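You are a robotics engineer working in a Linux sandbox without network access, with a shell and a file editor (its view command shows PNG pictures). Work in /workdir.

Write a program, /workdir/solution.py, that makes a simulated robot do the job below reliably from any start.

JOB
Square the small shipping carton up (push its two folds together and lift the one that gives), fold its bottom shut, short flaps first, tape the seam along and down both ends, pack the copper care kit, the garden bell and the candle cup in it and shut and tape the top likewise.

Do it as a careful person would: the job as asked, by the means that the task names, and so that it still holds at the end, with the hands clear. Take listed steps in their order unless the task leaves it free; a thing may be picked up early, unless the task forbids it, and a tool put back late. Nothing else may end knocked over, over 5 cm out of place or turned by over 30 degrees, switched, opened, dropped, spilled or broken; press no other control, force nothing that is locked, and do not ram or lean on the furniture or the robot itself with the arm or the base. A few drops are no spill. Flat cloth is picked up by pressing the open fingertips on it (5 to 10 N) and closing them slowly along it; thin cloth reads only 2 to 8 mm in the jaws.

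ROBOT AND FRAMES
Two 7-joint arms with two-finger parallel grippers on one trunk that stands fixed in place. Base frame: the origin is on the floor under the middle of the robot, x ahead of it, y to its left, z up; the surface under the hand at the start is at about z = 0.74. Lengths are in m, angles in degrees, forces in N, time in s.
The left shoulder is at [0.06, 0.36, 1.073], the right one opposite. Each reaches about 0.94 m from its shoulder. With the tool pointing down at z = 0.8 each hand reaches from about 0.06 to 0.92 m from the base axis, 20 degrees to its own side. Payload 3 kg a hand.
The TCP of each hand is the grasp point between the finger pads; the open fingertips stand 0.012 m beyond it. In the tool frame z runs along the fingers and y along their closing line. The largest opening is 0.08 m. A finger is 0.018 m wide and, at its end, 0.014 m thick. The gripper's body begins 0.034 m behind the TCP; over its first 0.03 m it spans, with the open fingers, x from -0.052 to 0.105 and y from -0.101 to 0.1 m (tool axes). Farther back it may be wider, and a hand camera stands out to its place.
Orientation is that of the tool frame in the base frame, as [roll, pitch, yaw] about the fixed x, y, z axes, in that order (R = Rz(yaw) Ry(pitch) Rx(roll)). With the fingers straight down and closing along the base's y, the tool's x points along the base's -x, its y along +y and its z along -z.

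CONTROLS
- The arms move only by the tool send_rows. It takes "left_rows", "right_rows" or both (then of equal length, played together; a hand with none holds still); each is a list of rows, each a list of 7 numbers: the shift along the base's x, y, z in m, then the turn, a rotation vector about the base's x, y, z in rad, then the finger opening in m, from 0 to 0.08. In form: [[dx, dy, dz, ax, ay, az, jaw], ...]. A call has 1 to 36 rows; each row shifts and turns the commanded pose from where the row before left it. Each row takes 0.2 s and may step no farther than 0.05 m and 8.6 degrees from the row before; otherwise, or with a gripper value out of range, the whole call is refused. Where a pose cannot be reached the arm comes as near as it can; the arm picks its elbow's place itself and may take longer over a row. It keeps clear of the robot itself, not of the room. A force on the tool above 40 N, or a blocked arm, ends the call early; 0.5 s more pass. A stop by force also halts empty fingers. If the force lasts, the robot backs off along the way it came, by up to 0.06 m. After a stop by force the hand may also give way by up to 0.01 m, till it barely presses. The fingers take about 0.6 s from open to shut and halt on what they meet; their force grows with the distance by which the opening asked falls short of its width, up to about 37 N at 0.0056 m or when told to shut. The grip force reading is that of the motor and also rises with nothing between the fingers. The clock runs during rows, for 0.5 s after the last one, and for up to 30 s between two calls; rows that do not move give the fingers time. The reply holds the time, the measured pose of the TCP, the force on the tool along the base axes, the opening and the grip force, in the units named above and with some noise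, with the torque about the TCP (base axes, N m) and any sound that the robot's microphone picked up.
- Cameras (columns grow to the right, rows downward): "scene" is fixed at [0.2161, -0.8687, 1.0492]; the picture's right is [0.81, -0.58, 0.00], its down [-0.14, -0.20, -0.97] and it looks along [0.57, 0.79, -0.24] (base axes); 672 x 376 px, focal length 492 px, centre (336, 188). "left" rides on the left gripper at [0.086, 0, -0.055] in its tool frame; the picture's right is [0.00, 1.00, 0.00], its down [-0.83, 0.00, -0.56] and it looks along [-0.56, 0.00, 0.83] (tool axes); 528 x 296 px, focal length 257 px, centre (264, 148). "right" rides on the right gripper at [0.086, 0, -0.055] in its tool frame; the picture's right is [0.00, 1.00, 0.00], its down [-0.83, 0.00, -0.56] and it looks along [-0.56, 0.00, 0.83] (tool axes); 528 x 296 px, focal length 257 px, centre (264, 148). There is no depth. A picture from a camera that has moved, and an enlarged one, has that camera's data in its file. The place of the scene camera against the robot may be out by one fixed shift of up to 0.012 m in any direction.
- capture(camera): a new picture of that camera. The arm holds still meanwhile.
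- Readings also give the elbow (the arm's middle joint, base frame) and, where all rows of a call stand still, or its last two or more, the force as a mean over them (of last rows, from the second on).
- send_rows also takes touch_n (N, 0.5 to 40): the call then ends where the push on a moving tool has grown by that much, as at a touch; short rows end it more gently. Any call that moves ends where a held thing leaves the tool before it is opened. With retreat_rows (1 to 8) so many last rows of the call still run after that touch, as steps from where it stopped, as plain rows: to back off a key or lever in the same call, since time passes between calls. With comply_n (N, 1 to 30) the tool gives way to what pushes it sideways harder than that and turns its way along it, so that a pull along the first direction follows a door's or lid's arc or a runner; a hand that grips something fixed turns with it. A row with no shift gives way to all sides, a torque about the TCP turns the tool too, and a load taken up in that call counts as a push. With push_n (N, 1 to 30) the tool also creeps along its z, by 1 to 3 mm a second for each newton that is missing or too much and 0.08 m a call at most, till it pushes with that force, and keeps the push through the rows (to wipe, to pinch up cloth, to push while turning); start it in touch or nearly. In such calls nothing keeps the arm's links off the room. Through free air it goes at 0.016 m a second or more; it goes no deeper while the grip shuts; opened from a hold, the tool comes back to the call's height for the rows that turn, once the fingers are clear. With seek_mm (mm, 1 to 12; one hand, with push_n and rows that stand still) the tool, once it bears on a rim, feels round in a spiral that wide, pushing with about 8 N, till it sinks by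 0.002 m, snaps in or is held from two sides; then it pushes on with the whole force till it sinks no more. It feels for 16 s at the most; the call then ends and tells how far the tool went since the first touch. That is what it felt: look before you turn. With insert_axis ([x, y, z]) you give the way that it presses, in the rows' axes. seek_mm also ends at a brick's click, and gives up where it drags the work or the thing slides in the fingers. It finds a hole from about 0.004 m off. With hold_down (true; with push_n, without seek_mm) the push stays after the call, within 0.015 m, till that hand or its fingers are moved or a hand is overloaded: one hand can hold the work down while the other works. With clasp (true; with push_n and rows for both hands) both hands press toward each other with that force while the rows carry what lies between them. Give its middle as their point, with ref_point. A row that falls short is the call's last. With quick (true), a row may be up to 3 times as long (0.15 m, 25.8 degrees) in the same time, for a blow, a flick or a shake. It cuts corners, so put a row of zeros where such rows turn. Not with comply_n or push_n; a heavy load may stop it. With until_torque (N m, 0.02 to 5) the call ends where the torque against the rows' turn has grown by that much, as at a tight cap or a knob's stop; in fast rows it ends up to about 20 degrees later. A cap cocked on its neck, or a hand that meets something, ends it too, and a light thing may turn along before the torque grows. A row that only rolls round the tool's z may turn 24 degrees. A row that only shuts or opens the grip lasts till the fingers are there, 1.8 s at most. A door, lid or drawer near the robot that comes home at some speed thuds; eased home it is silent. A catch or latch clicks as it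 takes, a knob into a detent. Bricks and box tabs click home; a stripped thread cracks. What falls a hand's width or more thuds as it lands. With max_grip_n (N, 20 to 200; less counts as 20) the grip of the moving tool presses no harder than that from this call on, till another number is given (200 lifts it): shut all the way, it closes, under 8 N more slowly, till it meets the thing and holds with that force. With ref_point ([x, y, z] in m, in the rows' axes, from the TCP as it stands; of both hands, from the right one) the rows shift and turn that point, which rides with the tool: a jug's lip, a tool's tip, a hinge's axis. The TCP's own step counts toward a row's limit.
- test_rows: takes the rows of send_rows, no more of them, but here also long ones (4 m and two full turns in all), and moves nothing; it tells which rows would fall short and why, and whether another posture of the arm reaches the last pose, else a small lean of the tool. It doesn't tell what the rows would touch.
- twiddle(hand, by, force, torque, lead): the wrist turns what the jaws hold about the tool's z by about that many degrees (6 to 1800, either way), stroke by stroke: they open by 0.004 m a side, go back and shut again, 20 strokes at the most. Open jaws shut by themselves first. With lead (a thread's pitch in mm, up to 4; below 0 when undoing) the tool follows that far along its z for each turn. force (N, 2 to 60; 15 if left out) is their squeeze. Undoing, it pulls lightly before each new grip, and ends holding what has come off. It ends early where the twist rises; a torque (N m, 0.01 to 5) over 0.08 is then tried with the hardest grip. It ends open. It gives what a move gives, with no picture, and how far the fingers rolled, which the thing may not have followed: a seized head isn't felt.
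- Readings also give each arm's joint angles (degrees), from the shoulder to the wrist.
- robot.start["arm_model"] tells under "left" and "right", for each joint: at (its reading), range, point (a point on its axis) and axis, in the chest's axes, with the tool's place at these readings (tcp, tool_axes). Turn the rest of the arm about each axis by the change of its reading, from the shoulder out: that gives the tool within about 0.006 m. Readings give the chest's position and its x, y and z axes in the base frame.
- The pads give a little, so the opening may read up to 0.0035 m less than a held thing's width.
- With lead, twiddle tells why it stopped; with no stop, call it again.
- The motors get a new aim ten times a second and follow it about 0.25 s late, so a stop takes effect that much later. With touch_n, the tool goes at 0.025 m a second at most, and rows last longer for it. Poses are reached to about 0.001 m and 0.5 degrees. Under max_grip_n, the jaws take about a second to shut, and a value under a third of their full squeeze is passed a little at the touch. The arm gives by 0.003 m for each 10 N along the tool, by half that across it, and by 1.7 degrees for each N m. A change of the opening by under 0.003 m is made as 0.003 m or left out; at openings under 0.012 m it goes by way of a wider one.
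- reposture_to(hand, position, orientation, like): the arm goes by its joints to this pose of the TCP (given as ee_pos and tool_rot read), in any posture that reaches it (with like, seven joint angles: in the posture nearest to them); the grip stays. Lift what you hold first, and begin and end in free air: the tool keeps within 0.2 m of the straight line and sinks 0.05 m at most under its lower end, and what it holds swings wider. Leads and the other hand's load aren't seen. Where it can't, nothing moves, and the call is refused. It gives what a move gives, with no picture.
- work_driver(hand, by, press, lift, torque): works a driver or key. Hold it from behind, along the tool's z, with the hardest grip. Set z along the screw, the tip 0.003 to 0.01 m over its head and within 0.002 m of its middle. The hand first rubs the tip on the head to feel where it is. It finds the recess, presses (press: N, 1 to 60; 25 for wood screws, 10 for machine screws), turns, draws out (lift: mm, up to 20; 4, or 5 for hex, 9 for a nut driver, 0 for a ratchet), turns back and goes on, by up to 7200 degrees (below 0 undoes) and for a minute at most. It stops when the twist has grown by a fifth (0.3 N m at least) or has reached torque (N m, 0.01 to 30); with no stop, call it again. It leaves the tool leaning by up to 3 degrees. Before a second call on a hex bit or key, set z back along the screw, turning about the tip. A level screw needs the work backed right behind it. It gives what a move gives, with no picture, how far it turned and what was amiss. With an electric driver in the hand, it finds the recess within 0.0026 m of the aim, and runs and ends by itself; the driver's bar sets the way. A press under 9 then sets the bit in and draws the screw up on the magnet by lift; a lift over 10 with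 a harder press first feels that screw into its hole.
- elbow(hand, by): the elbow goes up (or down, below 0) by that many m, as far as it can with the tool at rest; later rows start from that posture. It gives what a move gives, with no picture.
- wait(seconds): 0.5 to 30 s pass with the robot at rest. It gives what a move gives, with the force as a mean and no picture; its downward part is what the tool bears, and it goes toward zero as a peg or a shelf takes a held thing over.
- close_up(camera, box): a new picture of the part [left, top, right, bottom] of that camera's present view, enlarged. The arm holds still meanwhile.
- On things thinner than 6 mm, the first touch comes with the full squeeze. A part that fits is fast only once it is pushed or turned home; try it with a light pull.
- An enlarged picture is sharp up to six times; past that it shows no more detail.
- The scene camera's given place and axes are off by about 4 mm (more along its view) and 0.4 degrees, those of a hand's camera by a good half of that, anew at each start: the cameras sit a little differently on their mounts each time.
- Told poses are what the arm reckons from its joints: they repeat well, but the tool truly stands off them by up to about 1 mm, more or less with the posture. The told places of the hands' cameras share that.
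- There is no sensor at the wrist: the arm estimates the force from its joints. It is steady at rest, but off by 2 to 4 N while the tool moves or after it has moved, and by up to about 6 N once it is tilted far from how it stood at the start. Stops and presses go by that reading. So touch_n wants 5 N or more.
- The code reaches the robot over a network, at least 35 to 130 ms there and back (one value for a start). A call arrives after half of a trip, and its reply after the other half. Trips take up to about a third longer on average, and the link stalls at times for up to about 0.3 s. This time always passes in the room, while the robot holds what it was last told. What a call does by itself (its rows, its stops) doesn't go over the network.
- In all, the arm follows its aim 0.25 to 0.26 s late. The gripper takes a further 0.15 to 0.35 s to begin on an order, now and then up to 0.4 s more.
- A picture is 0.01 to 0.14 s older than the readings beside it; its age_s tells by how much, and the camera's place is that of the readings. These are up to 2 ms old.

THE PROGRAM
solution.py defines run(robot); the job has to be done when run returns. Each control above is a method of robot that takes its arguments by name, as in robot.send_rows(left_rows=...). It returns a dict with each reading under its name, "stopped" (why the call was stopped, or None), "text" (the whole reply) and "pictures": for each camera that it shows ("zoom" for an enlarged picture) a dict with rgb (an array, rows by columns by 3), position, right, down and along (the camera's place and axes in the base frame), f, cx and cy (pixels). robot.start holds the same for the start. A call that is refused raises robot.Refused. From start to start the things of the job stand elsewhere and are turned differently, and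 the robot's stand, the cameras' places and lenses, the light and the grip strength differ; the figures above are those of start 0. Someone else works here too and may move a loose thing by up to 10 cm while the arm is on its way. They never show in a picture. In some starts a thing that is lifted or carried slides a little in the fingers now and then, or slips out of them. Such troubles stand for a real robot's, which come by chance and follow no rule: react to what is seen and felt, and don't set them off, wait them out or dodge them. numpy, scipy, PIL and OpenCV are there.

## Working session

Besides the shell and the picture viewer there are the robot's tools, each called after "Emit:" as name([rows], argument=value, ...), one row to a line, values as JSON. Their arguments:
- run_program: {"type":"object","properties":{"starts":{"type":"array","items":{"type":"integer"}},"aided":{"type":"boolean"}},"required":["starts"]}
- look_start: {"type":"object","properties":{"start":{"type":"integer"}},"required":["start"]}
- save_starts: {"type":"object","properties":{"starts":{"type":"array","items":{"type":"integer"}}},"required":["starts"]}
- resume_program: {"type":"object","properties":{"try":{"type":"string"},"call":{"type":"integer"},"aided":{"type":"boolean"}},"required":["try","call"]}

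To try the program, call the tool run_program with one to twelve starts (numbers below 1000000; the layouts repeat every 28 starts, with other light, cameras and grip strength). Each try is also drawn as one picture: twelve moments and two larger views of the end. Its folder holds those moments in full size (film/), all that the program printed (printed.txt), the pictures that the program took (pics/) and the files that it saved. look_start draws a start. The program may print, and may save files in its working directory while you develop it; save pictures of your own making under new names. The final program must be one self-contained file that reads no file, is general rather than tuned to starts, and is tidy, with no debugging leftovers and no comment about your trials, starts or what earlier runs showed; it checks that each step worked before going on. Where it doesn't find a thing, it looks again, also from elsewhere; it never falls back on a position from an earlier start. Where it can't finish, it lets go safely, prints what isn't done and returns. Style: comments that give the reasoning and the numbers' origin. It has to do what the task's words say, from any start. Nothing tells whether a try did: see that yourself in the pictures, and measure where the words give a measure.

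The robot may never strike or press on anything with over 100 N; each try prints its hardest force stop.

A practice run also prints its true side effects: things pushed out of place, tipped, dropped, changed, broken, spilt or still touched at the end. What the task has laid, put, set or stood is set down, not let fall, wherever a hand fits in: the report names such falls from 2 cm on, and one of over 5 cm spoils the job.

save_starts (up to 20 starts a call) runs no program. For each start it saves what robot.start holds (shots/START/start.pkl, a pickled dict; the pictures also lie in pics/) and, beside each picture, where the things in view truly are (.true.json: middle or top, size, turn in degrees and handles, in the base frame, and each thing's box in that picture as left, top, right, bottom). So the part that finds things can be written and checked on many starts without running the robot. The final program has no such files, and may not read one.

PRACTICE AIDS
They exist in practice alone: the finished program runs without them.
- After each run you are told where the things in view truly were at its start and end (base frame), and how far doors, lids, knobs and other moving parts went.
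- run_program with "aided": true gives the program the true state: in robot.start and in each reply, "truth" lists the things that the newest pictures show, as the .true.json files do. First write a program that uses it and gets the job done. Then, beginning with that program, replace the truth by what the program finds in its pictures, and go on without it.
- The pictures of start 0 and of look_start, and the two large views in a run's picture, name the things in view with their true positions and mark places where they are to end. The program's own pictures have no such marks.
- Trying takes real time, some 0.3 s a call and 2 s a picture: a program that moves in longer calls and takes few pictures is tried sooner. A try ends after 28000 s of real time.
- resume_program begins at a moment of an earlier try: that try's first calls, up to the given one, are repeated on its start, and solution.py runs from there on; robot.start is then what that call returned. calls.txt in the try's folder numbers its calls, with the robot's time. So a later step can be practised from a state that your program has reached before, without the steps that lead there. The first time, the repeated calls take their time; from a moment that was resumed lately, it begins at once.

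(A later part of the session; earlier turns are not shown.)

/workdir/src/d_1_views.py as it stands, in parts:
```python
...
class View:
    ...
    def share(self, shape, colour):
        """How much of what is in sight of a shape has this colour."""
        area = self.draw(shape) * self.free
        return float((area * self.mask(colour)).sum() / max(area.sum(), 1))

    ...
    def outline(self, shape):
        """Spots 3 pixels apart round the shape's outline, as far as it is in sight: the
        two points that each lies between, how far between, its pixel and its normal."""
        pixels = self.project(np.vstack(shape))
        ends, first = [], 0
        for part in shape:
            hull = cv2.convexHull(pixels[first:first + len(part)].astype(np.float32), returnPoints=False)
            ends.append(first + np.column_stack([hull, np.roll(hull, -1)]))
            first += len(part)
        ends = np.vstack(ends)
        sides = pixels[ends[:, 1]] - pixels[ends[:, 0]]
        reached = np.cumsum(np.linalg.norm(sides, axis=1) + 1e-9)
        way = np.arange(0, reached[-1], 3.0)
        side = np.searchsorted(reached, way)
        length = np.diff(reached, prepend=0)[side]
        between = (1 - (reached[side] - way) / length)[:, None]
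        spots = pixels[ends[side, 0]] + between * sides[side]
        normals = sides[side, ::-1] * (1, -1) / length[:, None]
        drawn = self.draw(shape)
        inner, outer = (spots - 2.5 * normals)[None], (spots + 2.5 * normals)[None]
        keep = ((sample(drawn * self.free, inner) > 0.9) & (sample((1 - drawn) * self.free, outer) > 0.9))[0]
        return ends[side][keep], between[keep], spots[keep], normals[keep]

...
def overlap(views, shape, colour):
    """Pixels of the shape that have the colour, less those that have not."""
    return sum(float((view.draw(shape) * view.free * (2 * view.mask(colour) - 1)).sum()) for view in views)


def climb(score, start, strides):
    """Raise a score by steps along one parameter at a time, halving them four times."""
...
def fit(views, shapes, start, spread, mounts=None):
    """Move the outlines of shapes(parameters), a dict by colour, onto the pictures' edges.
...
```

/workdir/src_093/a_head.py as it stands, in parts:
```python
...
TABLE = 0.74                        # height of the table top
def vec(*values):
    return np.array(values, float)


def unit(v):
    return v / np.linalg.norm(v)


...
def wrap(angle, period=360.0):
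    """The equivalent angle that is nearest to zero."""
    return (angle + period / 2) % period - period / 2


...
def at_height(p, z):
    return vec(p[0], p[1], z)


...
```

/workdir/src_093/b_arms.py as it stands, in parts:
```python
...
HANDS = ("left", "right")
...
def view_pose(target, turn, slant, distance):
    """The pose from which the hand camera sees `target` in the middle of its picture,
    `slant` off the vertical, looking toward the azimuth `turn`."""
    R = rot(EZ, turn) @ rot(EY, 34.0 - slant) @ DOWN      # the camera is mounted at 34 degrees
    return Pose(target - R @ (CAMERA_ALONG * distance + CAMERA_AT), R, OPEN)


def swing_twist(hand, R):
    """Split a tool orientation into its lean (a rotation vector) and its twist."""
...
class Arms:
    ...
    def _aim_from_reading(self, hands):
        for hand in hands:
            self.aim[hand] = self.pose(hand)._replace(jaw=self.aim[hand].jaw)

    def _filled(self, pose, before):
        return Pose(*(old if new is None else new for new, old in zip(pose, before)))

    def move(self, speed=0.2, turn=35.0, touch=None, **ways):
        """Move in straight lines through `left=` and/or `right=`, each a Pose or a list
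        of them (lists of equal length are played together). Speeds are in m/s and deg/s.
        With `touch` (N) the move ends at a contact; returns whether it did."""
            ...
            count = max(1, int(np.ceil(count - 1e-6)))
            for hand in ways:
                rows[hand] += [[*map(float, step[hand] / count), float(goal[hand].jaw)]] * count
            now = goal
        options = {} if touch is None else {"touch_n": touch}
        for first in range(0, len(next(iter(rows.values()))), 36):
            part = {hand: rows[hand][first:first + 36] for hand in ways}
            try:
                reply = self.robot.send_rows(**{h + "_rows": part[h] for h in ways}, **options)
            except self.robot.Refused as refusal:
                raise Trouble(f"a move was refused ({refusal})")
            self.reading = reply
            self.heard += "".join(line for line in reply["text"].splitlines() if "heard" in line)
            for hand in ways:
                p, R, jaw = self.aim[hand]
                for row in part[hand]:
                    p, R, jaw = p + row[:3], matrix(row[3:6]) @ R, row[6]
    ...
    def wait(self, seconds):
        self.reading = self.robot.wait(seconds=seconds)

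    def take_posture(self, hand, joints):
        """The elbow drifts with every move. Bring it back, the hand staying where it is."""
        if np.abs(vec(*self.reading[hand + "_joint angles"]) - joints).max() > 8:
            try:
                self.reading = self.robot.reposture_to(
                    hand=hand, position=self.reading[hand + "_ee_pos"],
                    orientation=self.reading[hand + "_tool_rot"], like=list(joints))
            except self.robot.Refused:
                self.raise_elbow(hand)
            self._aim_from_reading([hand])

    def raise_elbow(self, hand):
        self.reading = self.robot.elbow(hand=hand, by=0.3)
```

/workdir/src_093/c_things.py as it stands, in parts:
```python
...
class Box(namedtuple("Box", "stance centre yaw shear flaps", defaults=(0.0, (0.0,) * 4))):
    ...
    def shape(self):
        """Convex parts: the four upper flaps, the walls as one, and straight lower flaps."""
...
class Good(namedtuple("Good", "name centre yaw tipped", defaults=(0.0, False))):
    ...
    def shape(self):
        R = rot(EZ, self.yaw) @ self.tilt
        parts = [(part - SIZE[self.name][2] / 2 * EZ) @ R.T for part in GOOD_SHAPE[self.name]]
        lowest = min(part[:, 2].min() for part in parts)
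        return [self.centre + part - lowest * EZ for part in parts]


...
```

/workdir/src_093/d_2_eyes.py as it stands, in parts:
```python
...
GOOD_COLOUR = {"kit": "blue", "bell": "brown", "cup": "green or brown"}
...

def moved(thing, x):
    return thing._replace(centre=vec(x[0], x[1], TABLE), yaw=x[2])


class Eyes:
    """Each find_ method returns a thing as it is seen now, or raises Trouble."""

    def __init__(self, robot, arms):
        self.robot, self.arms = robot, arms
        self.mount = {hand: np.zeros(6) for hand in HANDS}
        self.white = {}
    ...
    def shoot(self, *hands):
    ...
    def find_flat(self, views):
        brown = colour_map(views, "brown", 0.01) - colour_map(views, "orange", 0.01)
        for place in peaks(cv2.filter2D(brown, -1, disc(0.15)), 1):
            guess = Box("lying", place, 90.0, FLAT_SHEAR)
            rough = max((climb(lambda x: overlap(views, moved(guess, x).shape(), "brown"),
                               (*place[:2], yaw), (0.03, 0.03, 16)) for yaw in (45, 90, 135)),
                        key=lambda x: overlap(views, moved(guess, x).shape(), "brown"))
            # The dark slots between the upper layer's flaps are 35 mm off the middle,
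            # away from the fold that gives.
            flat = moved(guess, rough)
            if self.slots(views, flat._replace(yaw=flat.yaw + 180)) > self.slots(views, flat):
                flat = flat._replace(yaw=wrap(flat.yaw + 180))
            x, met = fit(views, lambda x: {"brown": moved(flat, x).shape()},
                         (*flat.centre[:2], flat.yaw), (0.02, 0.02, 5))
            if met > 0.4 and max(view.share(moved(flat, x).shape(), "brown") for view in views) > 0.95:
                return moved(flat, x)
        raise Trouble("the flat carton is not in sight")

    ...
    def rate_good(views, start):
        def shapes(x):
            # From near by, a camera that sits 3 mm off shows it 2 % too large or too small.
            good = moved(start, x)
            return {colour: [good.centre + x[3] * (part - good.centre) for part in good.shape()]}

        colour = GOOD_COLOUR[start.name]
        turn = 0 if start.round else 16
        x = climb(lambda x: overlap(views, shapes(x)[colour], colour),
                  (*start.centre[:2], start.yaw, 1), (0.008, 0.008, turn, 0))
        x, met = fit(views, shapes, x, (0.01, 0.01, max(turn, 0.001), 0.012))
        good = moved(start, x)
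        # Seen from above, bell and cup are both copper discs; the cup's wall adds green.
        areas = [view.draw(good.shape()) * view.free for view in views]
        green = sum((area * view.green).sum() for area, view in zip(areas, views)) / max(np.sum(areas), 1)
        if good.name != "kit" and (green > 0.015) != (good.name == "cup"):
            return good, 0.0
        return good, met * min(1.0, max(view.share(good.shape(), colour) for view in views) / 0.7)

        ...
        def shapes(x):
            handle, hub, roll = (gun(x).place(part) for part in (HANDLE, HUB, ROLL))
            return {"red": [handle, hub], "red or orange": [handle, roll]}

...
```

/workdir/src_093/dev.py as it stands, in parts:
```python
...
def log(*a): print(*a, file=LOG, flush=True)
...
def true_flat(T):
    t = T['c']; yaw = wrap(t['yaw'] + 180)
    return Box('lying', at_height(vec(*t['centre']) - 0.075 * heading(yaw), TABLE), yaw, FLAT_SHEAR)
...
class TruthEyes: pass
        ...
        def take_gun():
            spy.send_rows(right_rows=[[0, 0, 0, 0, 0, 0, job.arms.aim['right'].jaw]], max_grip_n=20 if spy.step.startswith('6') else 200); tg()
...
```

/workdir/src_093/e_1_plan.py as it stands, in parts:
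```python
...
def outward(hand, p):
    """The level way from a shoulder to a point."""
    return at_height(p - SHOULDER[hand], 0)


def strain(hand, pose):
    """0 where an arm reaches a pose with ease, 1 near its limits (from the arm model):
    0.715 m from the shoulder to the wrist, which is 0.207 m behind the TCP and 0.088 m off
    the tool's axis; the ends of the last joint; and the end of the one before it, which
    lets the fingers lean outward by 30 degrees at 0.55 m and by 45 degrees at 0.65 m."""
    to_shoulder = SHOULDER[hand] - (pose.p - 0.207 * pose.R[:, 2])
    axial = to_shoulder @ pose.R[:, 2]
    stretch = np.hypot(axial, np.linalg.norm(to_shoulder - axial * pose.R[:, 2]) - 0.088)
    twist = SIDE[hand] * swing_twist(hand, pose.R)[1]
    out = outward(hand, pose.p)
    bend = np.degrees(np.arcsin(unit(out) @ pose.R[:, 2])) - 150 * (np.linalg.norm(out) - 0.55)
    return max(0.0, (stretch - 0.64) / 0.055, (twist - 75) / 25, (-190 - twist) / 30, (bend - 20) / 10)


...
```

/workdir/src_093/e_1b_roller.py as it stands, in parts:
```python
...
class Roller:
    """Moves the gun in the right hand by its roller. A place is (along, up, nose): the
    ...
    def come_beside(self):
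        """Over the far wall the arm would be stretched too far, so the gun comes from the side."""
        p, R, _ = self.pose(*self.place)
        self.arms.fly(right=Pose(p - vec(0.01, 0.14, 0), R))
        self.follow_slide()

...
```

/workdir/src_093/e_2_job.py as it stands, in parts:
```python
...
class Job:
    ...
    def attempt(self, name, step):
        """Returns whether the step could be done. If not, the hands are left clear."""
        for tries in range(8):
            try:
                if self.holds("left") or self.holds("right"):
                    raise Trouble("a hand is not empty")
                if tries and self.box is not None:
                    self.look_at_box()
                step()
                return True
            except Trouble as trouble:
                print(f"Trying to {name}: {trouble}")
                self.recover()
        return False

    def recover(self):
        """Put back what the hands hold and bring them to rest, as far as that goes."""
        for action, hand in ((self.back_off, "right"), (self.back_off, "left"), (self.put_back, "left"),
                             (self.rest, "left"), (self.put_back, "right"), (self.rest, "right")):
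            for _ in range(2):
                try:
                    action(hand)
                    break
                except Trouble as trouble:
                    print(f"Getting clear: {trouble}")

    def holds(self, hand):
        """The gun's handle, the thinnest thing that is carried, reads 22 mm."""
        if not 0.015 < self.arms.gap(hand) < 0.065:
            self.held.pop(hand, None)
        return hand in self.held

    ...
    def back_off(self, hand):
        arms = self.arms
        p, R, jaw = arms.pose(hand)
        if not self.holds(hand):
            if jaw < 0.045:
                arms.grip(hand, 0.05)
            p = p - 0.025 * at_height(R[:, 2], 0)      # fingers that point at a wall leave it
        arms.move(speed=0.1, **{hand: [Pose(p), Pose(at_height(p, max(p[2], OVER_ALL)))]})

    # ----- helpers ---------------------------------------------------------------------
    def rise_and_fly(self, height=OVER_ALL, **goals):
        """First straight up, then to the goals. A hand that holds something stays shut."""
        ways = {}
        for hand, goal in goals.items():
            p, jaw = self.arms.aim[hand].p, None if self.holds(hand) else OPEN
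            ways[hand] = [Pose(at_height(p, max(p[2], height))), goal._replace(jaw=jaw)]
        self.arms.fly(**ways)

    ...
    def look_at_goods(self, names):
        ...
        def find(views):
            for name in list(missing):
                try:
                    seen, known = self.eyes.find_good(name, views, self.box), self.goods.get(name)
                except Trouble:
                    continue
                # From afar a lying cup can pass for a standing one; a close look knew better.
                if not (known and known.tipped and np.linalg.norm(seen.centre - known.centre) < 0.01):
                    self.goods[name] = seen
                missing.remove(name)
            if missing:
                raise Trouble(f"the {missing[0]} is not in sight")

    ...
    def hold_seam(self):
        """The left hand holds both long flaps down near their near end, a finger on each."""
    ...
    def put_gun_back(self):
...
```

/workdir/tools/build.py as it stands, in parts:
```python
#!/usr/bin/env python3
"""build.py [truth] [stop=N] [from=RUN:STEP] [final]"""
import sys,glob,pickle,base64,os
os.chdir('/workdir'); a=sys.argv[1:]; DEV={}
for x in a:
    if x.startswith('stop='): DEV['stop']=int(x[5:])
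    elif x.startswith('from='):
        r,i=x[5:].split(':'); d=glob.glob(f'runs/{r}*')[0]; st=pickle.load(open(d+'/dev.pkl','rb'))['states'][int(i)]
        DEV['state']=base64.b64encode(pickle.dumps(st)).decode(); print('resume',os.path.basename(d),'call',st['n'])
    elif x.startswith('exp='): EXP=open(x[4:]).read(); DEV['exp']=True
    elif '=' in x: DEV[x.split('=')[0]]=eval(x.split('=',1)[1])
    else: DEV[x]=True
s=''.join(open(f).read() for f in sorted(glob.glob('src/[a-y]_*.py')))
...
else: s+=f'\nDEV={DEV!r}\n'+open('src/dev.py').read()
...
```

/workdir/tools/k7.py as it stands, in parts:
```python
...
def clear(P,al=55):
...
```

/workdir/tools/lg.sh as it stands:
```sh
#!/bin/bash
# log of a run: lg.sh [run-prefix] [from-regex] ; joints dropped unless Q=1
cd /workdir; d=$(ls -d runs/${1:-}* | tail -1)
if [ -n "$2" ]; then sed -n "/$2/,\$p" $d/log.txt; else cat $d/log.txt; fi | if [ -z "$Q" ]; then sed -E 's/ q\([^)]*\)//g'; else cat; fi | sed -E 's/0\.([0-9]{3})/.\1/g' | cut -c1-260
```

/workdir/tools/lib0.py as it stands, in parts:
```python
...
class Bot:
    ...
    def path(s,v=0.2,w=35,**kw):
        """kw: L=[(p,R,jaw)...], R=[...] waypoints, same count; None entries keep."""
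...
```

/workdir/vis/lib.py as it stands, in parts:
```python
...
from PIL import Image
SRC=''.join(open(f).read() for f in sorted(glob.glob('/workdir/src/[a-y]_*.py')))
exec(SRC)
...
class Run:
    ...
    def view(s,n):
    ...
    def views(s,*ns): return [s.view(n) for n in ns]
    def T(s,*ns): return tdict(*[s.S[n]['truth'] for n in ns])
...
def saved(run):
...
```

Emit:
resume_program(try="093_start140", call=201, aided=true)

```text
start 140: the program ran to its end; ended at 358 s after 1 calls; force stops 0; side effects: ship carton front bottom is still touched; picture: runs/095_start140/film.png
truly, at the start (base frame, m): small shipping carton middle [0.715, -0.266, 0.742], turned -80.0 degrees; copper care kit middle [0.596, -0.058, 0.756], turned -92.0 degrees; small shipping carton inside top [0.667, -0.275, 0.818], turned -80.0 degrees; garden bell middle [0.69, 0.044, 0.765], turned 49.0 degrees; candle cup middle [0.774, -0.06, 0.759], turned 167.0 degrees; small shipping carton back bottom flap middle [0.65, -0.431, 0.751], turned to 0.0 degrees (shut 90.0, open 0.0); small shipping carton right bottom flap middle [0.66, -0.464, 0.744], turned to -0.0 degrees (shut 90.0, open 0.0); small shipping carton front bottom flap middle [0.623, -0.283, 0.742], turned to 0.0 degrees (shut 90.0, open 0.0); small shipping carton left bottom flap middle [0.621, -0.248, 0.748], turned to 0.0 degrees (shut 90.0, open 0.0); small shipping carton back wall middle [0.742, -0.414, 0.751], turned to 178.0 degrees (shut 90.0, open 0.0); small shipping carton right wall middle [0.748, -0.449, 0.744], turned to 2.0 degrees (shut 90.0, open 0.0); small shipping carton left wall middle [0.709, -0.232, 0.748], turned to 2.0 degrees (shut 90.0, open 0.0); small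 shipping carton back top flap middle [0.834, -0.397, 0.751], turned to 0.0 degrees (shut 90.0, open 0.0); small shipping carton right top flap middle [0.837, -0.432, 0.744], turned to -0.0 degrees (shut 90.0, open 0.0); small shipping carton front top flap middle [0.808, -0.25, 0.742], turned to 0.0 degrees (shut 90.0, open 0.0); small shipping carton left top flap middle [0.798, -0.216, 0.748], turned to 0.0 degrees (shut 90.0, open 0.0)
truly, at the end (base frame, m): small shipping carton middle [0.685, -0.025, 0.871], turned -178.0 degrees; copper care kit middle [0.599, 0.229, 0.756], turned -90.0 degrees; small shipping carton inside top [0.687, -0.102, 0.921], turned -178.0 degrees; garden bell middle [0.781, 0.197, 0.765], turned 49.0 degrees; candle cup middle [0.69, 0.255, 0.759], turned 167.0 degrees; small shipping carton front bottom flap middle [0.686, -0.063, 0.927], turned to 90.4 degrees (shut 90.0, open 0.0); small shipping carton left bottom flap middle [0.758, -0.098, 0.921], turned to 93.4 degrees (shut 90.0, open 0.0); small shipping carton back bottom flap middle [0.682, -0.14, 0.927], turned to 90.2 degrees (shut 90.0, open 0.0); small shipping carton right bottom flap middle [0.61, -0.106, 0.919], turned to 95.8 degrees (shut 90.0, open 0.0); small shipping carton left wall middle [0.796, -0.098, 0.871], turned to 87.4 degrees (shut 90.0, open 0.0); red tape gun middle [0.871, -0.643, 0.769], turned 1.0 degrees; small shipping carton back wall middle [0.683, -0.179, 0.871], turned to 92.6 degrees (shut 90.0, open 0.0); small shipping carton right wall middle [0.572, -0.105, 0.871], turned to 87.4 degrees (shut 90.0, open 0.0); small shipping carton front top flap middle [0.685, -0.026, 0.778], turned to 1.6 degrees (shut 90.0, open 0.0); small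 shipping carton left top flap middle [0.796, -0.098, 0.781], turned to -0.0 degrees (shut 90.0, open 0.0); small shipping carton back top flap middle [0.683, -0.178, 0.778], turned to 1.4 degrees (shut 90.0, open 0.0)
truly, parts that move: small shipping carton back bottom flap turns from 90 (shut) to 0 (open) degrees: 0 at the start, -4.9 to 90.5 on the way, 90.2 at the end; small shipping carton right bottom flap turns from 90 (shut) to 0 (open) degrees: -0 at the start, -0 to 161.8 on the way, 95.8 at the end; small shipping carton front bottom flap turns from 90 (shut) to 0 (open) degrees: 0 at the start, 0 to 90.4 on the way, 90.4 at the end; small shipping carton left bottom flap turns from 90 (shut) to 0 (open) degrees: 0 at the start, 0 to 157.3 on the way, 93.4 at the end; small shipping carton back wall turns from 90 (shut) to 0 (open) degrees: 178 at the start, 49.3 to 178 on the way, 92.6 at the end; small shipping carton right wall turns from 90 (shut) to 0 (open) degrees: 2 at the start, 2 to 130.7 on the way, 87.4 at the end; small shipping carton left wall turns from 90 (shut) to 0 (open) degrees: 2 at the start, 2 to 130.7 on the way, 87.4 at the end; small shipping carton back top flap turns from 90 (shut) to 0 (open) degrees: 0 at the start, -0.7 to 11.2 on the way, 1.4 at the end
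[0.7494, -0.6619, 0.7698] [179.8, 13.8, -179.1] 0.05
[{'name': 'red tape gun', 'centre': [0.871, -0.643, 0.769], 'size': [0.307, 0.125, 0.058], 'yaw': 1.0, 'tilt': 0, 'foot_top_z': [0.74, 0.798], 'handles': [[0.778, -0.661, 0.769]]}]
```

```bash
cd /workdir && cat > tools/ed.py <<'EOF'
def sub(f,a,b):
    f='/workdir/src/'+f; s=open(f).read(); assert s.count(a)==1,(f,a,s.count(a)); open(f,'w').write(s.replace(a,b))
A,B,C,V,E,P,R,J='a_head.py b_arms.py c_things.py d_1_views.py d_2_eyes.py e_1_plan.py e_1b_roller.py e_2_job.py'.split()
EOF
python3 - <<'EOF'
exec(open('/workdir/tools/ed.py').read())
sub(E,'''def moved(thing, x):
    return thing._replace(centre=vec(x[0], x[1], TABLE), yaw=x[2])
''','''def moved(thing, x):
    return thing._replace(centre=vec(x[0], x[1], TABLE), yaw=x[2])


def scaled(thing, x):
    """The shape of a thing at (x, y, yaw, scale). A camera that sits a few millimetres
    off along its view shows things 1 or 2 % too large or too small."""
    thing = moved(thing, x)
    return [thing.centre + x[3] * (part - thing.centre) for part in thing.shape()]
''')
sub(E,'''            x, met = fit(views, lambda x: {"brown": moved(flat, x).shape()},
                         (*flat.centre[:2], flat.yaw), (0.02, 0.02, 5))
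            if met > 0.4 and max(view.share(moved(flat, x).shape(), "brown") for view in views) > 0.95:
''','''            x, met = fit(views, lambda x: {"brown": scaled(flat, x)},
                         (*flat.centre[:2], flat.yaw, 1), (0.02, 0.02, 5, 0.008))
            self.met = met; self.more = x[3], max(view.share(scaled(flat, x), "brown") for view in views)  # DEV
            if met > 0.4 and max(view.share(scaled(flat, x), "brown") for view in views) > 0.93:
''')
sub(E,'''        def shapes(x):
            # From near by, a camera that sits 3 mm off shows it 2 % too large or too small.
            good = moved(start, x)
            return {colour: [good.centre + x[3] * (part - good.centre) for part in good.shape()]}

        colour = GOOD_COLOUR[start.name]
        turn = 0 if start.round else 16
        x = climb(lambda x: overlap(views, shapes(x)[colour], colour),
                  (*start.centre[:2], start.yaw, 1), (0.008, 0.008, turn, 0))
        x, met = fit(views, shapes, x, (0.01, 0.01, max(turn, 0.001), 0.012))
''','''        colour = GOOD_COLOUR[start.name]
        turn = 0 if start.round else 16
        x = climb(lambda x: overlap(views, scaled(start, x), colour),
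                  (*start.centre[:2], start.yaw, 1), (0.008, 0.008, turn, 0))
        x, met = fit(views, lambda x: {colour: scaled(start, x)}, x, (0.01, 0.01, max(turn, 0.001), 0.012))
''')
sub(J,'''                # From afar a lying cup can pass for a standing one; a close look knew better.
                if not (known and known.tipped and np.linalg.norm(seen.centre - known.centre) < 0.01):
                    self.goods[name] = seen
''','''                # From afar, standing and tipped can look alike; the last close look knew better.
                if not known or seen.tipped == known.tipped or np.linalg.norm(seen.centre - known.centre) > 0.01:
                    self.goods[name] = seen
''')
sub(V,'''        reached = np.cumsum(np.linalg.norm(sides, axis=1) + 1e-9)
        way = np.arange(0, reached[-1], 3.0)
''','''        reached = np.cumsum(np.linalg.norm(sides, axis=1) + 1e-9)
        way = np.arange(0, reached[-1], max(3.0, reached[-1] / 30000))     # OpenCV's limit
''')
sub(J,'''            except Trouble as trouble:
                print(f"Trying to {name}: {trouble}")
''','''            except (Trouble, ValueError, cv2.error) as trouble:      # the last two: a useless picture
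                print(f"Trying to {name}: {trouble}")
''')
EOF
cat > vis/t33.py <<'EOF'
exec(open('/workdir/vis/lib.py').read())
rows=[]
for d in sorted(glob.glob('runs/085_*'))+sorted(glob.glob('runs/094_*')):
    r=saved(os.path.basename(d)); r.mount={h:np.zeros(6) for h in HANDS}
    for grp in [[n] for n,s in r.S.items() if s['who'].startswith('slide_flat')]+[[n for n,s in r.S.items() if s['who'].startswith('survey')][:2]]:
        E=Eyes(None,None); T=r.T(*grp)
        if 'c' not in T: continue
        t=true_flat(T)
        try: f=E.find_flat(r.views(*grp)); rows.append([len(grp),E.met,*E.more,*((f.centre-t.centre)[:2]*1000),wrap(f.yaw-t.yaw)])
        except Trouble: print(d,grp,'fail',E.met,E.more)
rows=np.array(rows)
for k in (1,2): a=rows[rows[:,0]==k]; print(len(a),a.min(0),a.max(0),a.std(0),sep='\n')
EOF
python3 vis/t33.py
```

```text
30
[ 1.      0.9796  0.9836  0.9745 -4.3727 -2.7237 -0.7554]
[1.     1.     1.0074 0.9803 1.0099 5.4382 0.4184]
[0.     0.0056 0.006  0.0013 1.3086 2.5578 0.3211]
14
[ 2.      0.6346  0.9924  0.9672 -2.5097 -2.5764 -0.8728]
[2.     0.9864 1.0074 0.9851 1.168  3.2315 0.2743]
[0.     0.1106 0.0041 0.0055 1.0745 1.6896 0.2727]
```

```bash
cd /workdir && sed -n 70,112p runs/093_start148/calls.txt | tr '\n' ';' | sed 's/ s / /g; s/send_rows/m/g; s/capture/c/g'; echo; tools/lg.sh 094_start148 | grep push_folds | cut -c1-200
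```

```text
70 115.0 m;71 117.3 m;72 119.7 m;73 119.7 c;74 119.8 c;75 122.7 m;76 122.7 c;77 125.6 m;78 125.7 c;79 125.7 c;80 128.8 m;81 128.9 c;82 128.9 c;83 130.5 m;84 131.7 m;85 133.2 m;86 136.0 m;87 137.3 m;88 140.7 m;89 144.8 m;90 146.4 m;91 166.9 wait;92 169.9 m;93 172.5 m;94 174.4 reposture_to;95 174.5 c;96 174.5 c;97 178.6 m;98 178.7 c;99 178.7 c;100 180.1 m;101 181.6 m;102 186.6 m;103 187.8 m;104 189.1 m;105 190.8 m;106 193.8 m;107 194.9 reposture_to;108 196.3 reposture_to;109 196.3 c;110 196.4 c;111 199.1 m;112 199.1 c;
62 [102] push_folds:1535<square_up:1516 L p(.679 .021 .830) F(0 -0 0) T(0.05 0.08 0.12) g49.7/0 R p(.687 -.398 .831) F(-1 -1 2) T(0.03 -0.10 -0.04) g50.0/0 
65 [104] push_folds:1539<square_up:1516 L p(.680 .016 .760) F(0 0 -0) T(-0.03 0.12 0.04) g49.7/0 R p(.687 -.392 .769) F(-0 -1 1) T(0.02 0.03 0.04) g50.0/0 
66 [105] push_folds:1540<square_up:1516 L p(.680 .016 .754) F(0 1 3) T(-0.07 0.28 0.07) g49.7/0 R p(.688 -.392 .762) F(0 1 3) T(-0.14 0.06 -0.02) g50.0/0 
67 [107] push_folds:1541<square_up:1516 L p(.682 .006 .754) F(-1 16 6) T(0.00 0.24 -0.14) g49.7/0 R p(.687 -.384 .762) F(0 -17 0) T(-0.10 0.11 0.00) g50.0/0 
68 [109] push_folds:1543<square_up:1516 L p(.681 .013 .754) F(-1 5 4) T(0.14 -0.11 0.04) g49.7/0 R p(.687 -.368 .831) F(-0 -8 3) T(-0.10 0.09 0.01) g50.0/0 
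69 [111] push_folds:1547<square_up:1516 L p(.681 .009 .757) F(1 3 2) T(0.25 0.19 0.09) g49.7/0 
70 [114] push_folds:1549<square_up:1516 R p(.684 -.217 .896) F(-0 -4 6) T(0.25 -0.07 -0.09) g50.0/0 
71 [118] push_folds:1551<square_up:1516 L p(.678 .152 1.025) F(1 0 1) T(0.01 0.11 -0.19) g49.7/0 
72 [120] push_folds:1553<square_up:1516 R p(.683 -.148 .872) F(1 0 2) T(0.10 -0.01 0.00) g50.0/0 
73 [140] push_folds:1554<square_up:1516 L p(.678 .152 1.025) F(1 1 2) T(-0.13 0.22 -0.09) g49.7/0 R p(.683 -.148 .872) F(0 0 2) T(0.10 -0.03 0.00) g50.0/0 
74 [143] push_folds:1555<square_up:1516 R p(.686 -.319 .990) F(-0 -0 2) T(0.10 0.04 -0.17) g50.0/0 
75 [146] rest:1215<push_folds:1556 L p(.536 .072 1.201) F(-1 1 -0) T(-0.10 0.06 0.08) g79.8/0 R p(.536 -.272 1.201) F(-0 -1 2) T(-0.06 -0.02 -0.04) g80.1/0 
76 [148] rest:1218<push_folds:1556 L p(.536 .072 1.201) F(1 1 1) T(-0.12 0.21 -0.01) g79.8/0 
```

```bash
cd /workdir && sed -n 30,70p runs/093_start148/calls.txt | tr '\n' ';' | sed 's/ s / /g; s/send_rows/m/g; s/capture/c/g'; echo; Q=1 tools/lg.sh 094_start148 | sed -n '/== 2/,/push_folds/p' | sed -E 's/ T\([^)]*\)//g' | cut -c1-190
```

```text
30 44.8 m;31 46.5 m;32 49.1 m;33 50.4 m;34 52.0 m;35 53.5 m;36 58.3 m;37 58.3 c;38 61.0 m;39 61.0 c;40 63.5 m;41 64.8 m;42 66.7 m;43 67.8 m;44 69.9 m;45 70.0 c;46 72.8 m;47 77.3 reposture_to;48 78.4 reposture_to;49 78.5 c;50 78.5 c;51 81.1 m;52 81.1 c;53 85.3 m;54 85.3 c;55 88.3 m;56 89.4 reposture_to;57 91.9 m;58 92.0 c;59 96.2 m;60 96.2 c;61 98.8 m;62 100.0 reposture_to;63 103.1 m;64 103.1 c;65 103.2 c;66 104.7 m;67 105.9 m;68 107.2 m;69 111.0 m;70 115.0 m;
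== 2 square the carton up (call 37)
38 [61] slide_flat:1475<square_up:1509 R p(.625 -.218 1.058) F(0 -2 -0) g80.1/0 q(12 13 2 101 2 77 13) 
   > find_flat lying (.7098 -.2152) yaw 106.0 shear -88.0 flaps (0 0 0 0) err (-1.8 2.9) -0.0
40 [64] slide_flat:1487<square_up:1509 R p(.710 -.216 .777) F(1 -0 1) g80.1/0 q(11 44 1 98 -2 38 5) 
41 [65] slide_flat:1489<square_up:1509 R p(.710 -.215 .764) F(-4 -2 12) g80.1/0 q(12 46 1 98 -2 36 6) 
42 [67] slide_flat:1490<square_up:1509 R p(.682 -.184 .764) F(2 3 9) g79.8/0 q(18 44 -2 103 2 33 23) 
43 [68] slide_flat:1491<square_up:1509 R p(.680 -.185 .852) F(-1 -1 0) g80.1/0 q(17 33 -2 106 2 41 23) 
44 [70] slide_flat:1475<square_up:1509 R p(.595 -.185 1.058) F(0 -1 -1) g80.1/0 q(17 10 0 106 3 76 16) 
   > find_flat lying (.6806 -.1853) yaw 90.6 shear -88.0 flaps (0 0 0 0) err (-2.7 2.7) -0.4
46 [73] rest:1215<square_up:1510 L p(.535 .072 1.201) F(0 2 -0) g79.8/0 q(133 15 -110 105 17 76 -31) R p(.536 -.272 1.201) F(0 0 1) g80.1/0 q(14 -16 -4 118 2 75 -41) 
47 [78] rest:1218<square_up:1510 L p(.535 .072 1.202) F(-0 1 0) g79.8/0 q(18 -4 12 105 3 74 -20) 
48 [79] rest:1218<square_up:1510 R p(.536 -.272 1.201) F(-1 -1 2) g80.1/0 q(2 -16 6 118 5 75 -43) 
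51 [82] calibrate:1501<square_up:1514 L p(.621 -.135 .940) F(1 0 -0) g79.8/0 q(34 48 10 65 -3 71 52) 
53 [86] calibrate:1501<square_up:1514 L p(.699 -.020 .987) F(1 1 -0) g79.8/0 q(16 44 23 69 -19 72 -60) 
55 [88] rest:1215<calibrate:1503 L p(.536 .073 1.202) F(1 1 -0) g79.8/0 q(7 -5 22 106 4 74 -21) 
56 [91] calibrate:1501<square_up:1514 R p(.621 -.174 .941) F(1 -0 0) g80.1/0 q(7 19 11 113 -1 54 28) 
58 [95] calibrate:1501<square_up:1514 R p(.699 -.291 .988) F(1 -0 -1) g80.1/0 q(-12 22 20 103 -11 57 -86) 
60 [98] rest:1215<calibrate:1503 R p(.535 -.272 1.201) F(0 -0 2) g80.1/0 q(-13 -18 19 118 9 75 -47) 
61 [99] rest:1218<calibrate:1503 R p(.535 -.272 1.200) F(-1 -1 1) g80.1/0 q(2 -16 6 118 5 75 -43) 
   > calibrate lying (.6833 -.1883) yaw 91.1 shear -88.0 flaps (0 0 0 0) err (0.0 -0.3) 0.1 mounts (0.4 1.5 -5.3 -0.5 -0.4 3.0) (-1.2 -0.2 -4.9 -1.7 2.5 0.2)
62 [102] push_folds:1535<square_up:1516 L p(.679 .021 .830) F(0 -0 0) g49.7/0 q(11 46 20 91 -14 44 -54) R p(.687 -.398 .831) F(-1 -1 2) g50.0/0 q(-6 33 2 109 6 38 -101) 
```

```bash
cd /workdir && cat > solution.py <<'EOF'
def run(robot):
    def show(s): print([(s[h+'_ee_pos'],s[h+'_ft_force'],s[h+'_joint angles']) for h in ('left','right')],s['stopped'])
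    show(robot.start)
    for c in ('left','right','scene'): r=robot.capture(camera=c)
    print([(t['name'],t['centre']) for t in r['truth'] if t['name'] in ('small shipping carton','garden bell','candle cup','copper care kit')])
    for i in range(5): show(robot.send_rows(left_rows=[[0,-0.0034,0,0,0,0,0.05]],right_rows=[[0,0.0034,0,0,0,0,0.05]]))
    for c in ('left','right','scene'): r=robot.capture(camera=c)
EOF
```

```text
(no output)
```

Emit:
resume_program(try="093_start148", call=67, aided=true)

```text
start 148: the program ran to its end; ended at 110 s after 11 calls; force stops 0; side effects: ship carton is still touched; ship carton back is still touched; ship carton left is still touched; picture: runs/096_start148/film.png
truly, at the start (base frame, m): small shipping carton middle [0.691, -0.146, 0.742], turned -74.0 degrees; copper care kit middle [0.8, 0.209, 0.756], turned -37.0 degrees; small shipping carton inside top [0.644, -0.16, 0.818], turned -74.0 degrees; garden bell middle [0.849, 0.036, 0.765], turned -115.0 degrees; candle cup middle [0.674, 0.238, 0.759], turned 140.0 degrees; small shipping carton left bottom flap middle [0.595, -0.137, 0.748], turned to 0.0 degrees (shut 90.0, open 0.0); small shipping carton front bottom flap middle [0.601, -0.172, 0.742], turned to 0.0 degrees (shut 90.0, open 0.0); small shipping carton back bottom flap middle [0.643, -0.316, 0.751], turned to 0.0 degrees (shut 90.0, open 0.0); small shipping carton left wall middle [0.681, -0.112, 0.748], turned to 2.0 degrees (shut 90.0, open 0.0); small shipping carton right bottom flap middle [0.656, -0.349, 0.744], turned to -0.0 degrees (shut 90.0, open 0.0); small shipping carton back wall middle [0.733, -0.29, 0.751], turned to 178.0 degrees (shut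 90.0, open 0.0); small shipping carton right wall middle [0.743, -0.324, 0.744], turned to 2.0 degrees (shut 90.0, open 0.0); small shipping carton left top flap middle [0.768, -0.087, 0.748], turned to 0.0 degrees (shut 90.0, open 0.0); small shipping carton front top flap middle [0.781, -0.12, 0.742], turned to 0.0 degrees (shut 90.0, open 0.0); small shipping carton back top flap middle [0.823, -0.264, 0.751], turned to 0.0 degrees (shut 90.0, open 0.0)
truly, at the end (base frame, m): small shipping carton middle [0.678, -0.114, 0.742], turned -86.0 degrees; small shipping carton inside top [0.629, -0.117, 0.818], turned -86.0 degrees; garden bell middle [0.601, 0.182, 0.765], turned -54.0 degrees; small shipping carton left wall middle [0.676, -0.079, 0.749], turned to 2.4 degrees (shut 90.0, open 0.0); small shipping carton right wall middle [0.69, -0.299, 0.745], turned to 2.4 degrees (shut 90.0, open 0.0); small shipping carton back wall middle [0.688, -0.264, 0.752], turned to 177.6 degrees (shut 90.0, open 0.0); small shipping carton left bottom flap middle [0.586, -0.085, 0.749], turned to 0.0 degrees (shut 90.0, open 0.0); small shipping carton left top flap middle [0.765, -0.073, 0.749], turned to 0.0 degrees (shut 90.0, open 0.0); small shipping carton right top flap middle [0.78, -0.293, 0.745], turned to -0.0 degrees (shut 90.0, open 0.0); small shipping carton right bottom flap middle [0.6, -0.305, 0.745], turned to -0.0 degrees (shut 90.0, open 0.0); small shipping carton back top flap middle [0.782, -0.258, 0.752], turned to 0.0 degrees (shut 90.0, open 0.0); small shipping carton front bottom flap middle [0.584, -0.12, 0.742], turned to 0.1 degrees (shut 90.0, open 0.0); small shipping carton front top flap middle [0.772, -0.108, 0.742], turned to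 0.0 degrees (shut 90.0, open 0.0); small shipping carton back bottom flap middle [0.594, -0.27, 0.752], turned to 0.0 degrees (shut 90.0, open 0.0); red tape gun middle [0.794, -0.63, 0.769], turned -14.0 degrees; carton leaflet middle [1.024, -0.291, 0.873], turned -101.0 degrees
truly, parts that move: small shipping carton left bottom flap turns from 90 (shut) to 0 (open) degrees: 0 at the start, 0 to 0 on the way, 0 at the end; small shipping carton front bottom flap turns from 90 (shut) to 0 (open) degrees: 0 at the start, 0 to 0.1 on the way, 0.1 at the end; small shipping carton back bottom flap turns from 90 (shut) to 0 (open) degrees: 0 at the start, 0 to 0 on the way, 0 at the end; small shipping carton left wall turns from 90 (shut) to 0 (open) degrees: 2 at the start, 2 to 2.4 on the way, 2.4 at the end; small shipping carton right bottom flap turns from 90 (shut) to 0 (open) degrees: -0 at the start, -0 to -0 on the way, -0 at the end; small shipping carton back wall turns from 90 (shut) to 0 (open) degrees: 178 at the start, 177.6 to 178 on the way, 177.6 at the end; small shipping carton right wall turns from 90 (shut) to 0 (open) degrees: 2 at the start, 2 to 2.4 on the way, 2.4 at the end; small shipping carton left top flap turns from 90 (shut) to 0 (open) degrees: 0 at the start, 0 to 0 on the way, 0 at the end
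[([0.6695, 0.0154, 0.7539], [1.0, -0.6, 3.2], [13.4, 53.5, 17.7, 89.5, -16.2, 37.2, -49.5]), ([0.6959, -0.3917, 0.7615], [0.6, 0.8, 1.2], [-6.8, 42.9, 3.4, 104.7, 5.0, 33.3, -102.2])] None
[('small shipping carton', [0.678, -0.114, 0.742]), ('garden bell', [0.601, 0.182, 0.765])]
[([0.669, 0.0131, 0.7541], [1.4, 2.0, 0.6], [13.7, 53.6, 17.6, 89.2, -16.2, 37.3, -49.2]), ([0.6962, -0.3887, 0.7608], [0.0, -0.1, 0.1], [-6.5, 43.0, 3.4, 104.6, 4.9, 33.3, -101.9])] None
[([0.669, 0.0088, 0.7541], [0.8, 2.8, 4.2], [14.1, 54.0, 17.7, 88.6, -16.2, 37.6, -49.1]), ([0.696, -0.3847, 0.7609], [-0.3, 0.5, 1.7], [-6.2, 43.0, 3.4, 104.7, 4.9, 33.2, -101.5])] None
[([0.6689, 0.006, 0.7541], [-0.6, 4.0, 3.3], [14.5, 54.1, 17.6, 88.2, -16.2, 37.8, -48.6]), ([0.6964, -0.3831, 0.7611], [-0.3, -4.4, 1.3], [-6.0, 42.9, 3.4, 104.8, 4.8, 33.1, -101.2])] None
[([0.6689, 0.0055, 0.7541], [-2.5, 10.9, 5.0], [14.7, 54.2, 17.4, 87.9, -16.3, 38.1, -48.4]), ([0.6961, -0.3831, 0.7619], [1.1, -10.3, 1.5], [-5.8, 42.8, 3.2, 104.9, 4.7, 33.0, -101.0])] None
[([0.6697, 0.0051, 0.754], [-3.5, 17.5, 6.1], [14.8, 54.4, 17.3, 87.5, -16.4, 38.5, -48.3]), ([0.6967, -0.3833, 0.7627], [1.2, -15.2, 1.6], [-5.7, 42.7, 3.1, 104.8, 4.5, 33.1, -100.7])] None
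```

```bash
cd /workdir && cat > solution.py <<'EOF'
def run(robot):
    print(robot.start['text'][:900])
EOF
```

```text
(no output)
```

Emit:
resume_program(try="093_start148", call=68)

```text
start 148: the program ran to its end; ended at 107 s after 0 calls; force stops 1, the hardest at 40 N; side effects: ship carton back is still touched; picture: runs/097_start148/film.png
truly, at the start (base frame, m): small shipping carton middle [0.691, -0.146, 0.742], turned -74.0 degrees; copper care kit middle [0.8, 0.209, 0.756], turned -37.0 degrees; small shipping carton inside top [0.644, -0.16, 0.818], turned -74.0 degrees; garden bell middle [0.849, 0.036, 0.765], turned -115.0 degrees; candle cup middle [0.674, 0.238, 0.759], turned 140.0 degrees; small shipping carton left bottom flap middle [0.595, -0.137, 0.748], turned to 0.0 degrees (shut 90.0, open 0.0); small shipping carton front bottom flap middle [0.601, -0.172, 0.742], turned to 0.0 degrees (shut 90.0, open 0.0); small shipping carton back bottom flap middle [0.643, -0.316, 0.751], turned to 0.0 degrees (shut 90.0, open 0.0); small shipping carton left wall middle [0.681, -0.112, 0.748], turned to 2.0 degrees (shut 90.0, open 0.0); small shipping carton right bottom flap middle [0.656, -0.349, 0.744], turned to -0.0 degrees (shut 90.0, open 0.0); small shipping carton back wall middle [0.733, -0.29, 0.751], turned to 178.0 degrees (shut 90.0, open 0.0); small shipping carton right wall middle [0.743, -0.324, 0.744], turned to 2.0 degrees (shut 90.0, open 0.0); small shipping carton left top flap middle [0.768, -0.087, 0.748], turned to 0.0 degrees (shut 90.0, open 0.0); small shipping carton front top flap middle [0.781, -0.12, 0.742], turned to 0.0 degrees (shut 90.0, open 0.0); small shipping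 carton back top flap middle [0.823, -0.264, 0.751], turned to 0.0 degrees (shut 90.0, open 0.0)
truly, at the end (base frame, m): small shipping carton middle [0.677, -0.113, 0.742], turned -86.0 degrees; small shipping carton inside top [0.628, -0.116, 0.818], turned -86.0 degrees; garden bell middle [0.601, 0.182, 0.765], turned -54.0 degrees; small shipping carton left wall middle [0.675, -0.078, 0.748], turned to 2.0 degrees (shut 90.0, open 0.0); small shipping carton right wall middle [0.69, -0.298, 0.744], turned to 2.0 degrees (shut 90.0, open 0.0); small shipping carton back wall middle [0.687, -0.262, 0.751], turned to 178.0 degrees (shut 90.0, open 0.0); small shipping carton left bottom flap middle [0.585, -0.084, 0.748], turned to 0.0 degrees (shut 90.0, open 0.0); small shipping carton left top flap middle [0.765, -0.072, 0.748], turned to 0.0 degrees (shut 90.0, open 0.0); small shipping carton right bottom flap middle [0.6, -0.303, 0.744], turned to -0.0 degrees (shut 90.0, open 0.0); small shipping carton right top flap middle [0.779, -0.291, 0.744], turned to -0.0 degrees (shut 90.0, open 0.0); small shipping carton front bottom flap middle [0.584, -0.119, 0.742], turned to 0.1 degrees (shut 90.0, open 0.0); small shipping carton back bottom flap middle [0.594, -0.269, 0.751], turned to 0.0 degrees (shut 90.0, open 0.0); small shipping carton back top flap middle [0.781, -0.256, 0.751], turned to 0.0 degrees (shut 90.0, open 0.0); small shipping carton front top flap middle [0.771, -0.106, 0.742], turned to 0.0 degrees (shut 90.0, open 0.0); red tape gun middle [0.794, -0.63, 0.769], turned -14.0 degrees; carton leaflet middle [1.024, -0.291, 0.873], turned -101.0 degrees
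truly, parts that move: small shipping carton left bottom flap turns from 90 (shut) to 0 (open) degrees: 0 at the start, 0 to 0 on the way, 0 at the end; small shipping carton front bottom flap turns from 90 (shut) to 0 (open) degrees: 0 at the start, 0 to 0.1 on the way, 0.1 at the end; small shipping carton back bottom flap turns from 90 (shut) to 0 (open) degrees: 0 at the start, 0 to 0 on the way, 0 at the end; small shipping carton left wall turns from 90 (shut) to 0 (open) degrees: 2 at the start, 2 to 2 on the way, 2 at the end; small shipping carton right bottom flap turns from 90 (shut) to 0 (open) degrees: -0 at the start, -0 to -0 on the way, -0 at the end; small shipping carton back wall turns from 90 (shut) to 0 (open) degrees: 178 at the start, 178 to 178 on the way, 178 at the end; small shipping carton right wall turns from 90 (shut) to 0 (open) degrees: 2 at the start, 2 to 2 on the way, 2 at the end; small shipping carton left top flap turns from 90 (shut) to 0 (open) degrees: 0 at the start, 0 to 0 on the way, 0 at the end
time: 107.2
left_ee_pos: [0.6686, 0.0066, 0.7539]
left_tool_rot: [-179.9, 4.8, 93.9]
left_ft_force: [0.7, 0.9, 1.4]
left_torque: [-0.11, 0.22, 0.02]
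left_finger_gap: 0.0497
left_grip_force: 0.1
left_joint angles: [14.4, 54.0, 17.6, 88.3, -16.3, 37.8, -48.7]
left_elbow: [0.3459, 0.261, 1.195]
right_ee_pos: [0.6949, -0.3823, 0.7607]
right_tool_rot: [180.0, 5.0, -86.2]
right_ft_force: [-0.3, -0.8, -0.1]
right_torque: [-0.06, 0.03, -0.02]
right_finger_gap: 0.05
right_grip_force: 0.1
right_joint angles: [-6.1, 42.8, 3.5, 105.1, 4.9, 32.9, -101.3]
right_elbow: [0.334, -0.3841, 1.249]
left joints allow a turn about the tool's z of: [180.0, -200.0]
right joints allow a turn about the tool's z of: [250.0, -140.0]
chest position: [-0.0001, 0.0, 1.073]
chest axes: [[1.0, 0.0, 0.0], [0.0, 1.0, 0.0], [0.0, 0.0, 1.0]]
stops so far: 1, the hardest at 40 N
stopped in row 5 (left hand): the force on the
```

```bash
cd /workdir && python3 - <<'EOF'
exec(open('/workdir/tools/ed.py').read())
sub(P,'''def strain(hand, pose):
    """0 where an arm reaches a pose with ease, 1 near its limits (from the arm model):
    0.715 m from the shoulder to the wrist, which is 0.207 m behind the TCP and 0.088 m off
    the tool's axis; the ends of the last joint; and the end of the one before it, which
    lets the fingers lean outward by 30 degrees at 0.55 m and by 45 degrees at 0.65 m."""
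    to_shoulder = SHOULDER[hand] - (pose.p - 0.207 * pose.R[:, 2])
    axial = to_shoulder @ pose.R[:, 2]
    stretch = np.hypot(axial, np.linalg.norm(to_shoulder - axial * pose.R[:, 2]) - 0.088)
    twist = SIDE[hand] * swing_twist(hand, pose.R)[1]
    out = outward(hand, pose.p)
    bend = np.degrees(np.arcsin(unit(out) @ pose.R[:, 2])) - 150 * (np.linalg.norm(out) - 0.55)
    return max(0.0, (stretch - 0.64) / 0.055, (twist - 75) / 25, (-190 - twist) / 30, (bend - 20) / 10)
''','''def stretch(hand, pose):
    """From the shoulder to the wrist, which is 0.207 m behind the TCP and 0.088 m off the
    tool's axis. The arm model allows 0.715 m."""
    to_shoulder = SHOULDER[hand] - (pose.p - 0.207 * pose.R[:, 2])
    axial = to_shoulder @ pose.R[:, 2]
    return np.hypot(axial, np.linalg.norm(to_shoulder - axial * pose.R[:, 2]) - 0.088)


def raised(hand, pose, height):
    """The pose lifted to at least this height, and drawn in as far as the arm needs there."""
    pose = Pose(at_height(pose.p, max(pose.p[2], height)), pose.R)
    while stretch(hand, pose) > 0.69:
        pose = pose._replace(p=pose.p + 0.01 * unit(SHOULDER[hand] - pose.p))
    return pose


def strain(hand, pose):
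    """0 where an arm reaches a pose with ease, 1 near its limits (from the arm model): its
    length; the ends of the last joint; and the end of the one before it, which lets the
    fingers lean outward by 30 degrees at 0.55 m and by 45 degrees at 0.65 m."""
    twist = SIDE[hand] * swing_twist(hand, pose.R)[1]
    out = outward(hand, pose.p)
    bend = np.degrees(np.arcsin(unit(out) @ pose.R[:, 2])) - 150 * (np.linalg.norm(out) - 0.55)
    return max(0.0, (stretch(hand, pose) - 0.64) / 0.055,
               (twist - 75) / 25, (-190 - twist) / 30, (bend - 20) / 10)
''')
sub(J,'''        arms.move(speed=0.1, **{hand: [Pose(p), Pose(at_height(p, max(p[2], OVER_ALL)))]})
''','''        arms.move(speed=0.1, **{hand: [Pose(p), raised(hand, Pose(p, R), OVER_ALL)]})
''')
sub(J,'''            p, jaw = self.arms.aim[hand].p, None if self.holds(hand) else OPEN
            ways[hand] = [Pose(at_height(p, max(p[2], height))), goal._replace(jaw=jaw)]
''','''            jaw = None if self.holds(hand) else OPEN
            ways[hand] = [raised(hand, self.arms.aim[hand], height), goal._replace(jaw=jaw)]
''')
sub(J,'''        for hand in hands:
            if not self.holds(hand):
                self.arms.take_posture(hand, REST_JOINTS[hand])
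''','''        for hand in hands:
            self.take_resting_posture(hand)

    def take_resting_posture(self, hand):
        """The elbow drifts with every move. An arm that has got stuck at a joint's end comes
        home this way too, if it is clear of the things."""
        if not self.holds(hand) and self.arms.pose(hand).p[2] > OVER_ALL - 0.03:
            self.arms.take_posture(hand, REST[hand], REST_JOINTS[hand])
''')
sub(J,'''        for action, hand in ((self.back_off, "right"), (self.back_off, "left"), (self.put_back, "left"),
                             (self.rest, "left"), (self.put_back, "right"), (self.rest, "right")):
''','''        actions = [(self.back_off, "right"), (self.back_off, "left")]
        for hand in HANDS:
            actions += [(self.put_back, hand), (self.rest, hand), (self.take_resting_posture, hand)]
        for action, hand in actions:
''')
sub(B,'''    def take_posture(self, hand, joints):
        """The elbow drifts with every move. Bring it back, the hand staying where it is."""
        if np.abs(vec(*self.reading[hand + "_joint angles"]) - joints).max() > 8:
            try:
                self.reading = self.robot.reposture_to(
                    hand=hand, position=self.reading[hand + "_ee_pos"],
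                    orientation=self.reading[hand + "_tool_rot"], like=list(joints))
            except self.robot.Refused:
                self.raise_elbow(hand)
            self._aim_from_reading([hand])

    def raise_elbow(self, hand):
        self.reading = self.robot.elbow(hand=hand, by=0.3)
''','''    def take_posture(self, hand, pose, joints):
        """Go by the joints to a pose that they reach at about these angles."""
        if np.abs(vec(*self.reading[hand + "_joint angles"]) - joints).max() > 8:
            angles = Rotation.from_matrix(pose.R).as_euler("xyz", degrees=True)
            try:
                self.reading = self.robot.reposture_to(
                    hand=hand, position=pose.p.tolist(), orientation=angles.tolist(), like=list(joints))
            except self.robot.Refused:
                self.reading = self.robot.elbow(hand=hand, by=0.3)
            self._aim_from_reading([hand])
''')
EOF
grep -n "raise_elbow\|take_posture" src/*.py
cat > ex/t11.py <<'EOF'
def experiment(job, spy):
    A = job.arms; spy.step = '6 tape'
    job.hold_seam()
    for k in DEV['ks']:
        DEV['drop'] = {'gun': [k]}; spy.carried['right'] = 0
        try:
            job.take_gun(); Roller(A, job.eyes, job.box).come_beside(); job.put_gun_back()
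        except Trouble as e: log(e)
        job.held.clear(); job.back_off('right'); A.wait(1)
        for i in (0, 2):
            job.rise_and_fly(right=LOOKOUTS['right'][i]); job.eyes.shoot('right')
        t = spy.truth['red tape gun']; print(k, {q: t[q] for q in ('centre', 'yaw', 'tilt', 'handles')})
        if t['tilt'] > 5:
            c = vec(*t['centre'])
            for turn, slant in ((0, 10), (-60, 40), (30, 40)):
                A.fly(right=view_pose(c, turn, slant, 0.3)); job.eyes.shoot('right')
            break
EOF
python3 tools/build.py T from=094_start148:6 exp=ex/t11.py "ks=[13,15,17,19,21]"
```

```text
src/b_arms.py:161:    def take_posture(self, hand, pose, joints):
src/e_2_job.py:111:            self.arms.take_posture(hand, REST[hand], REST_JOINTS[hand])
resume 094_start148 call 126
```

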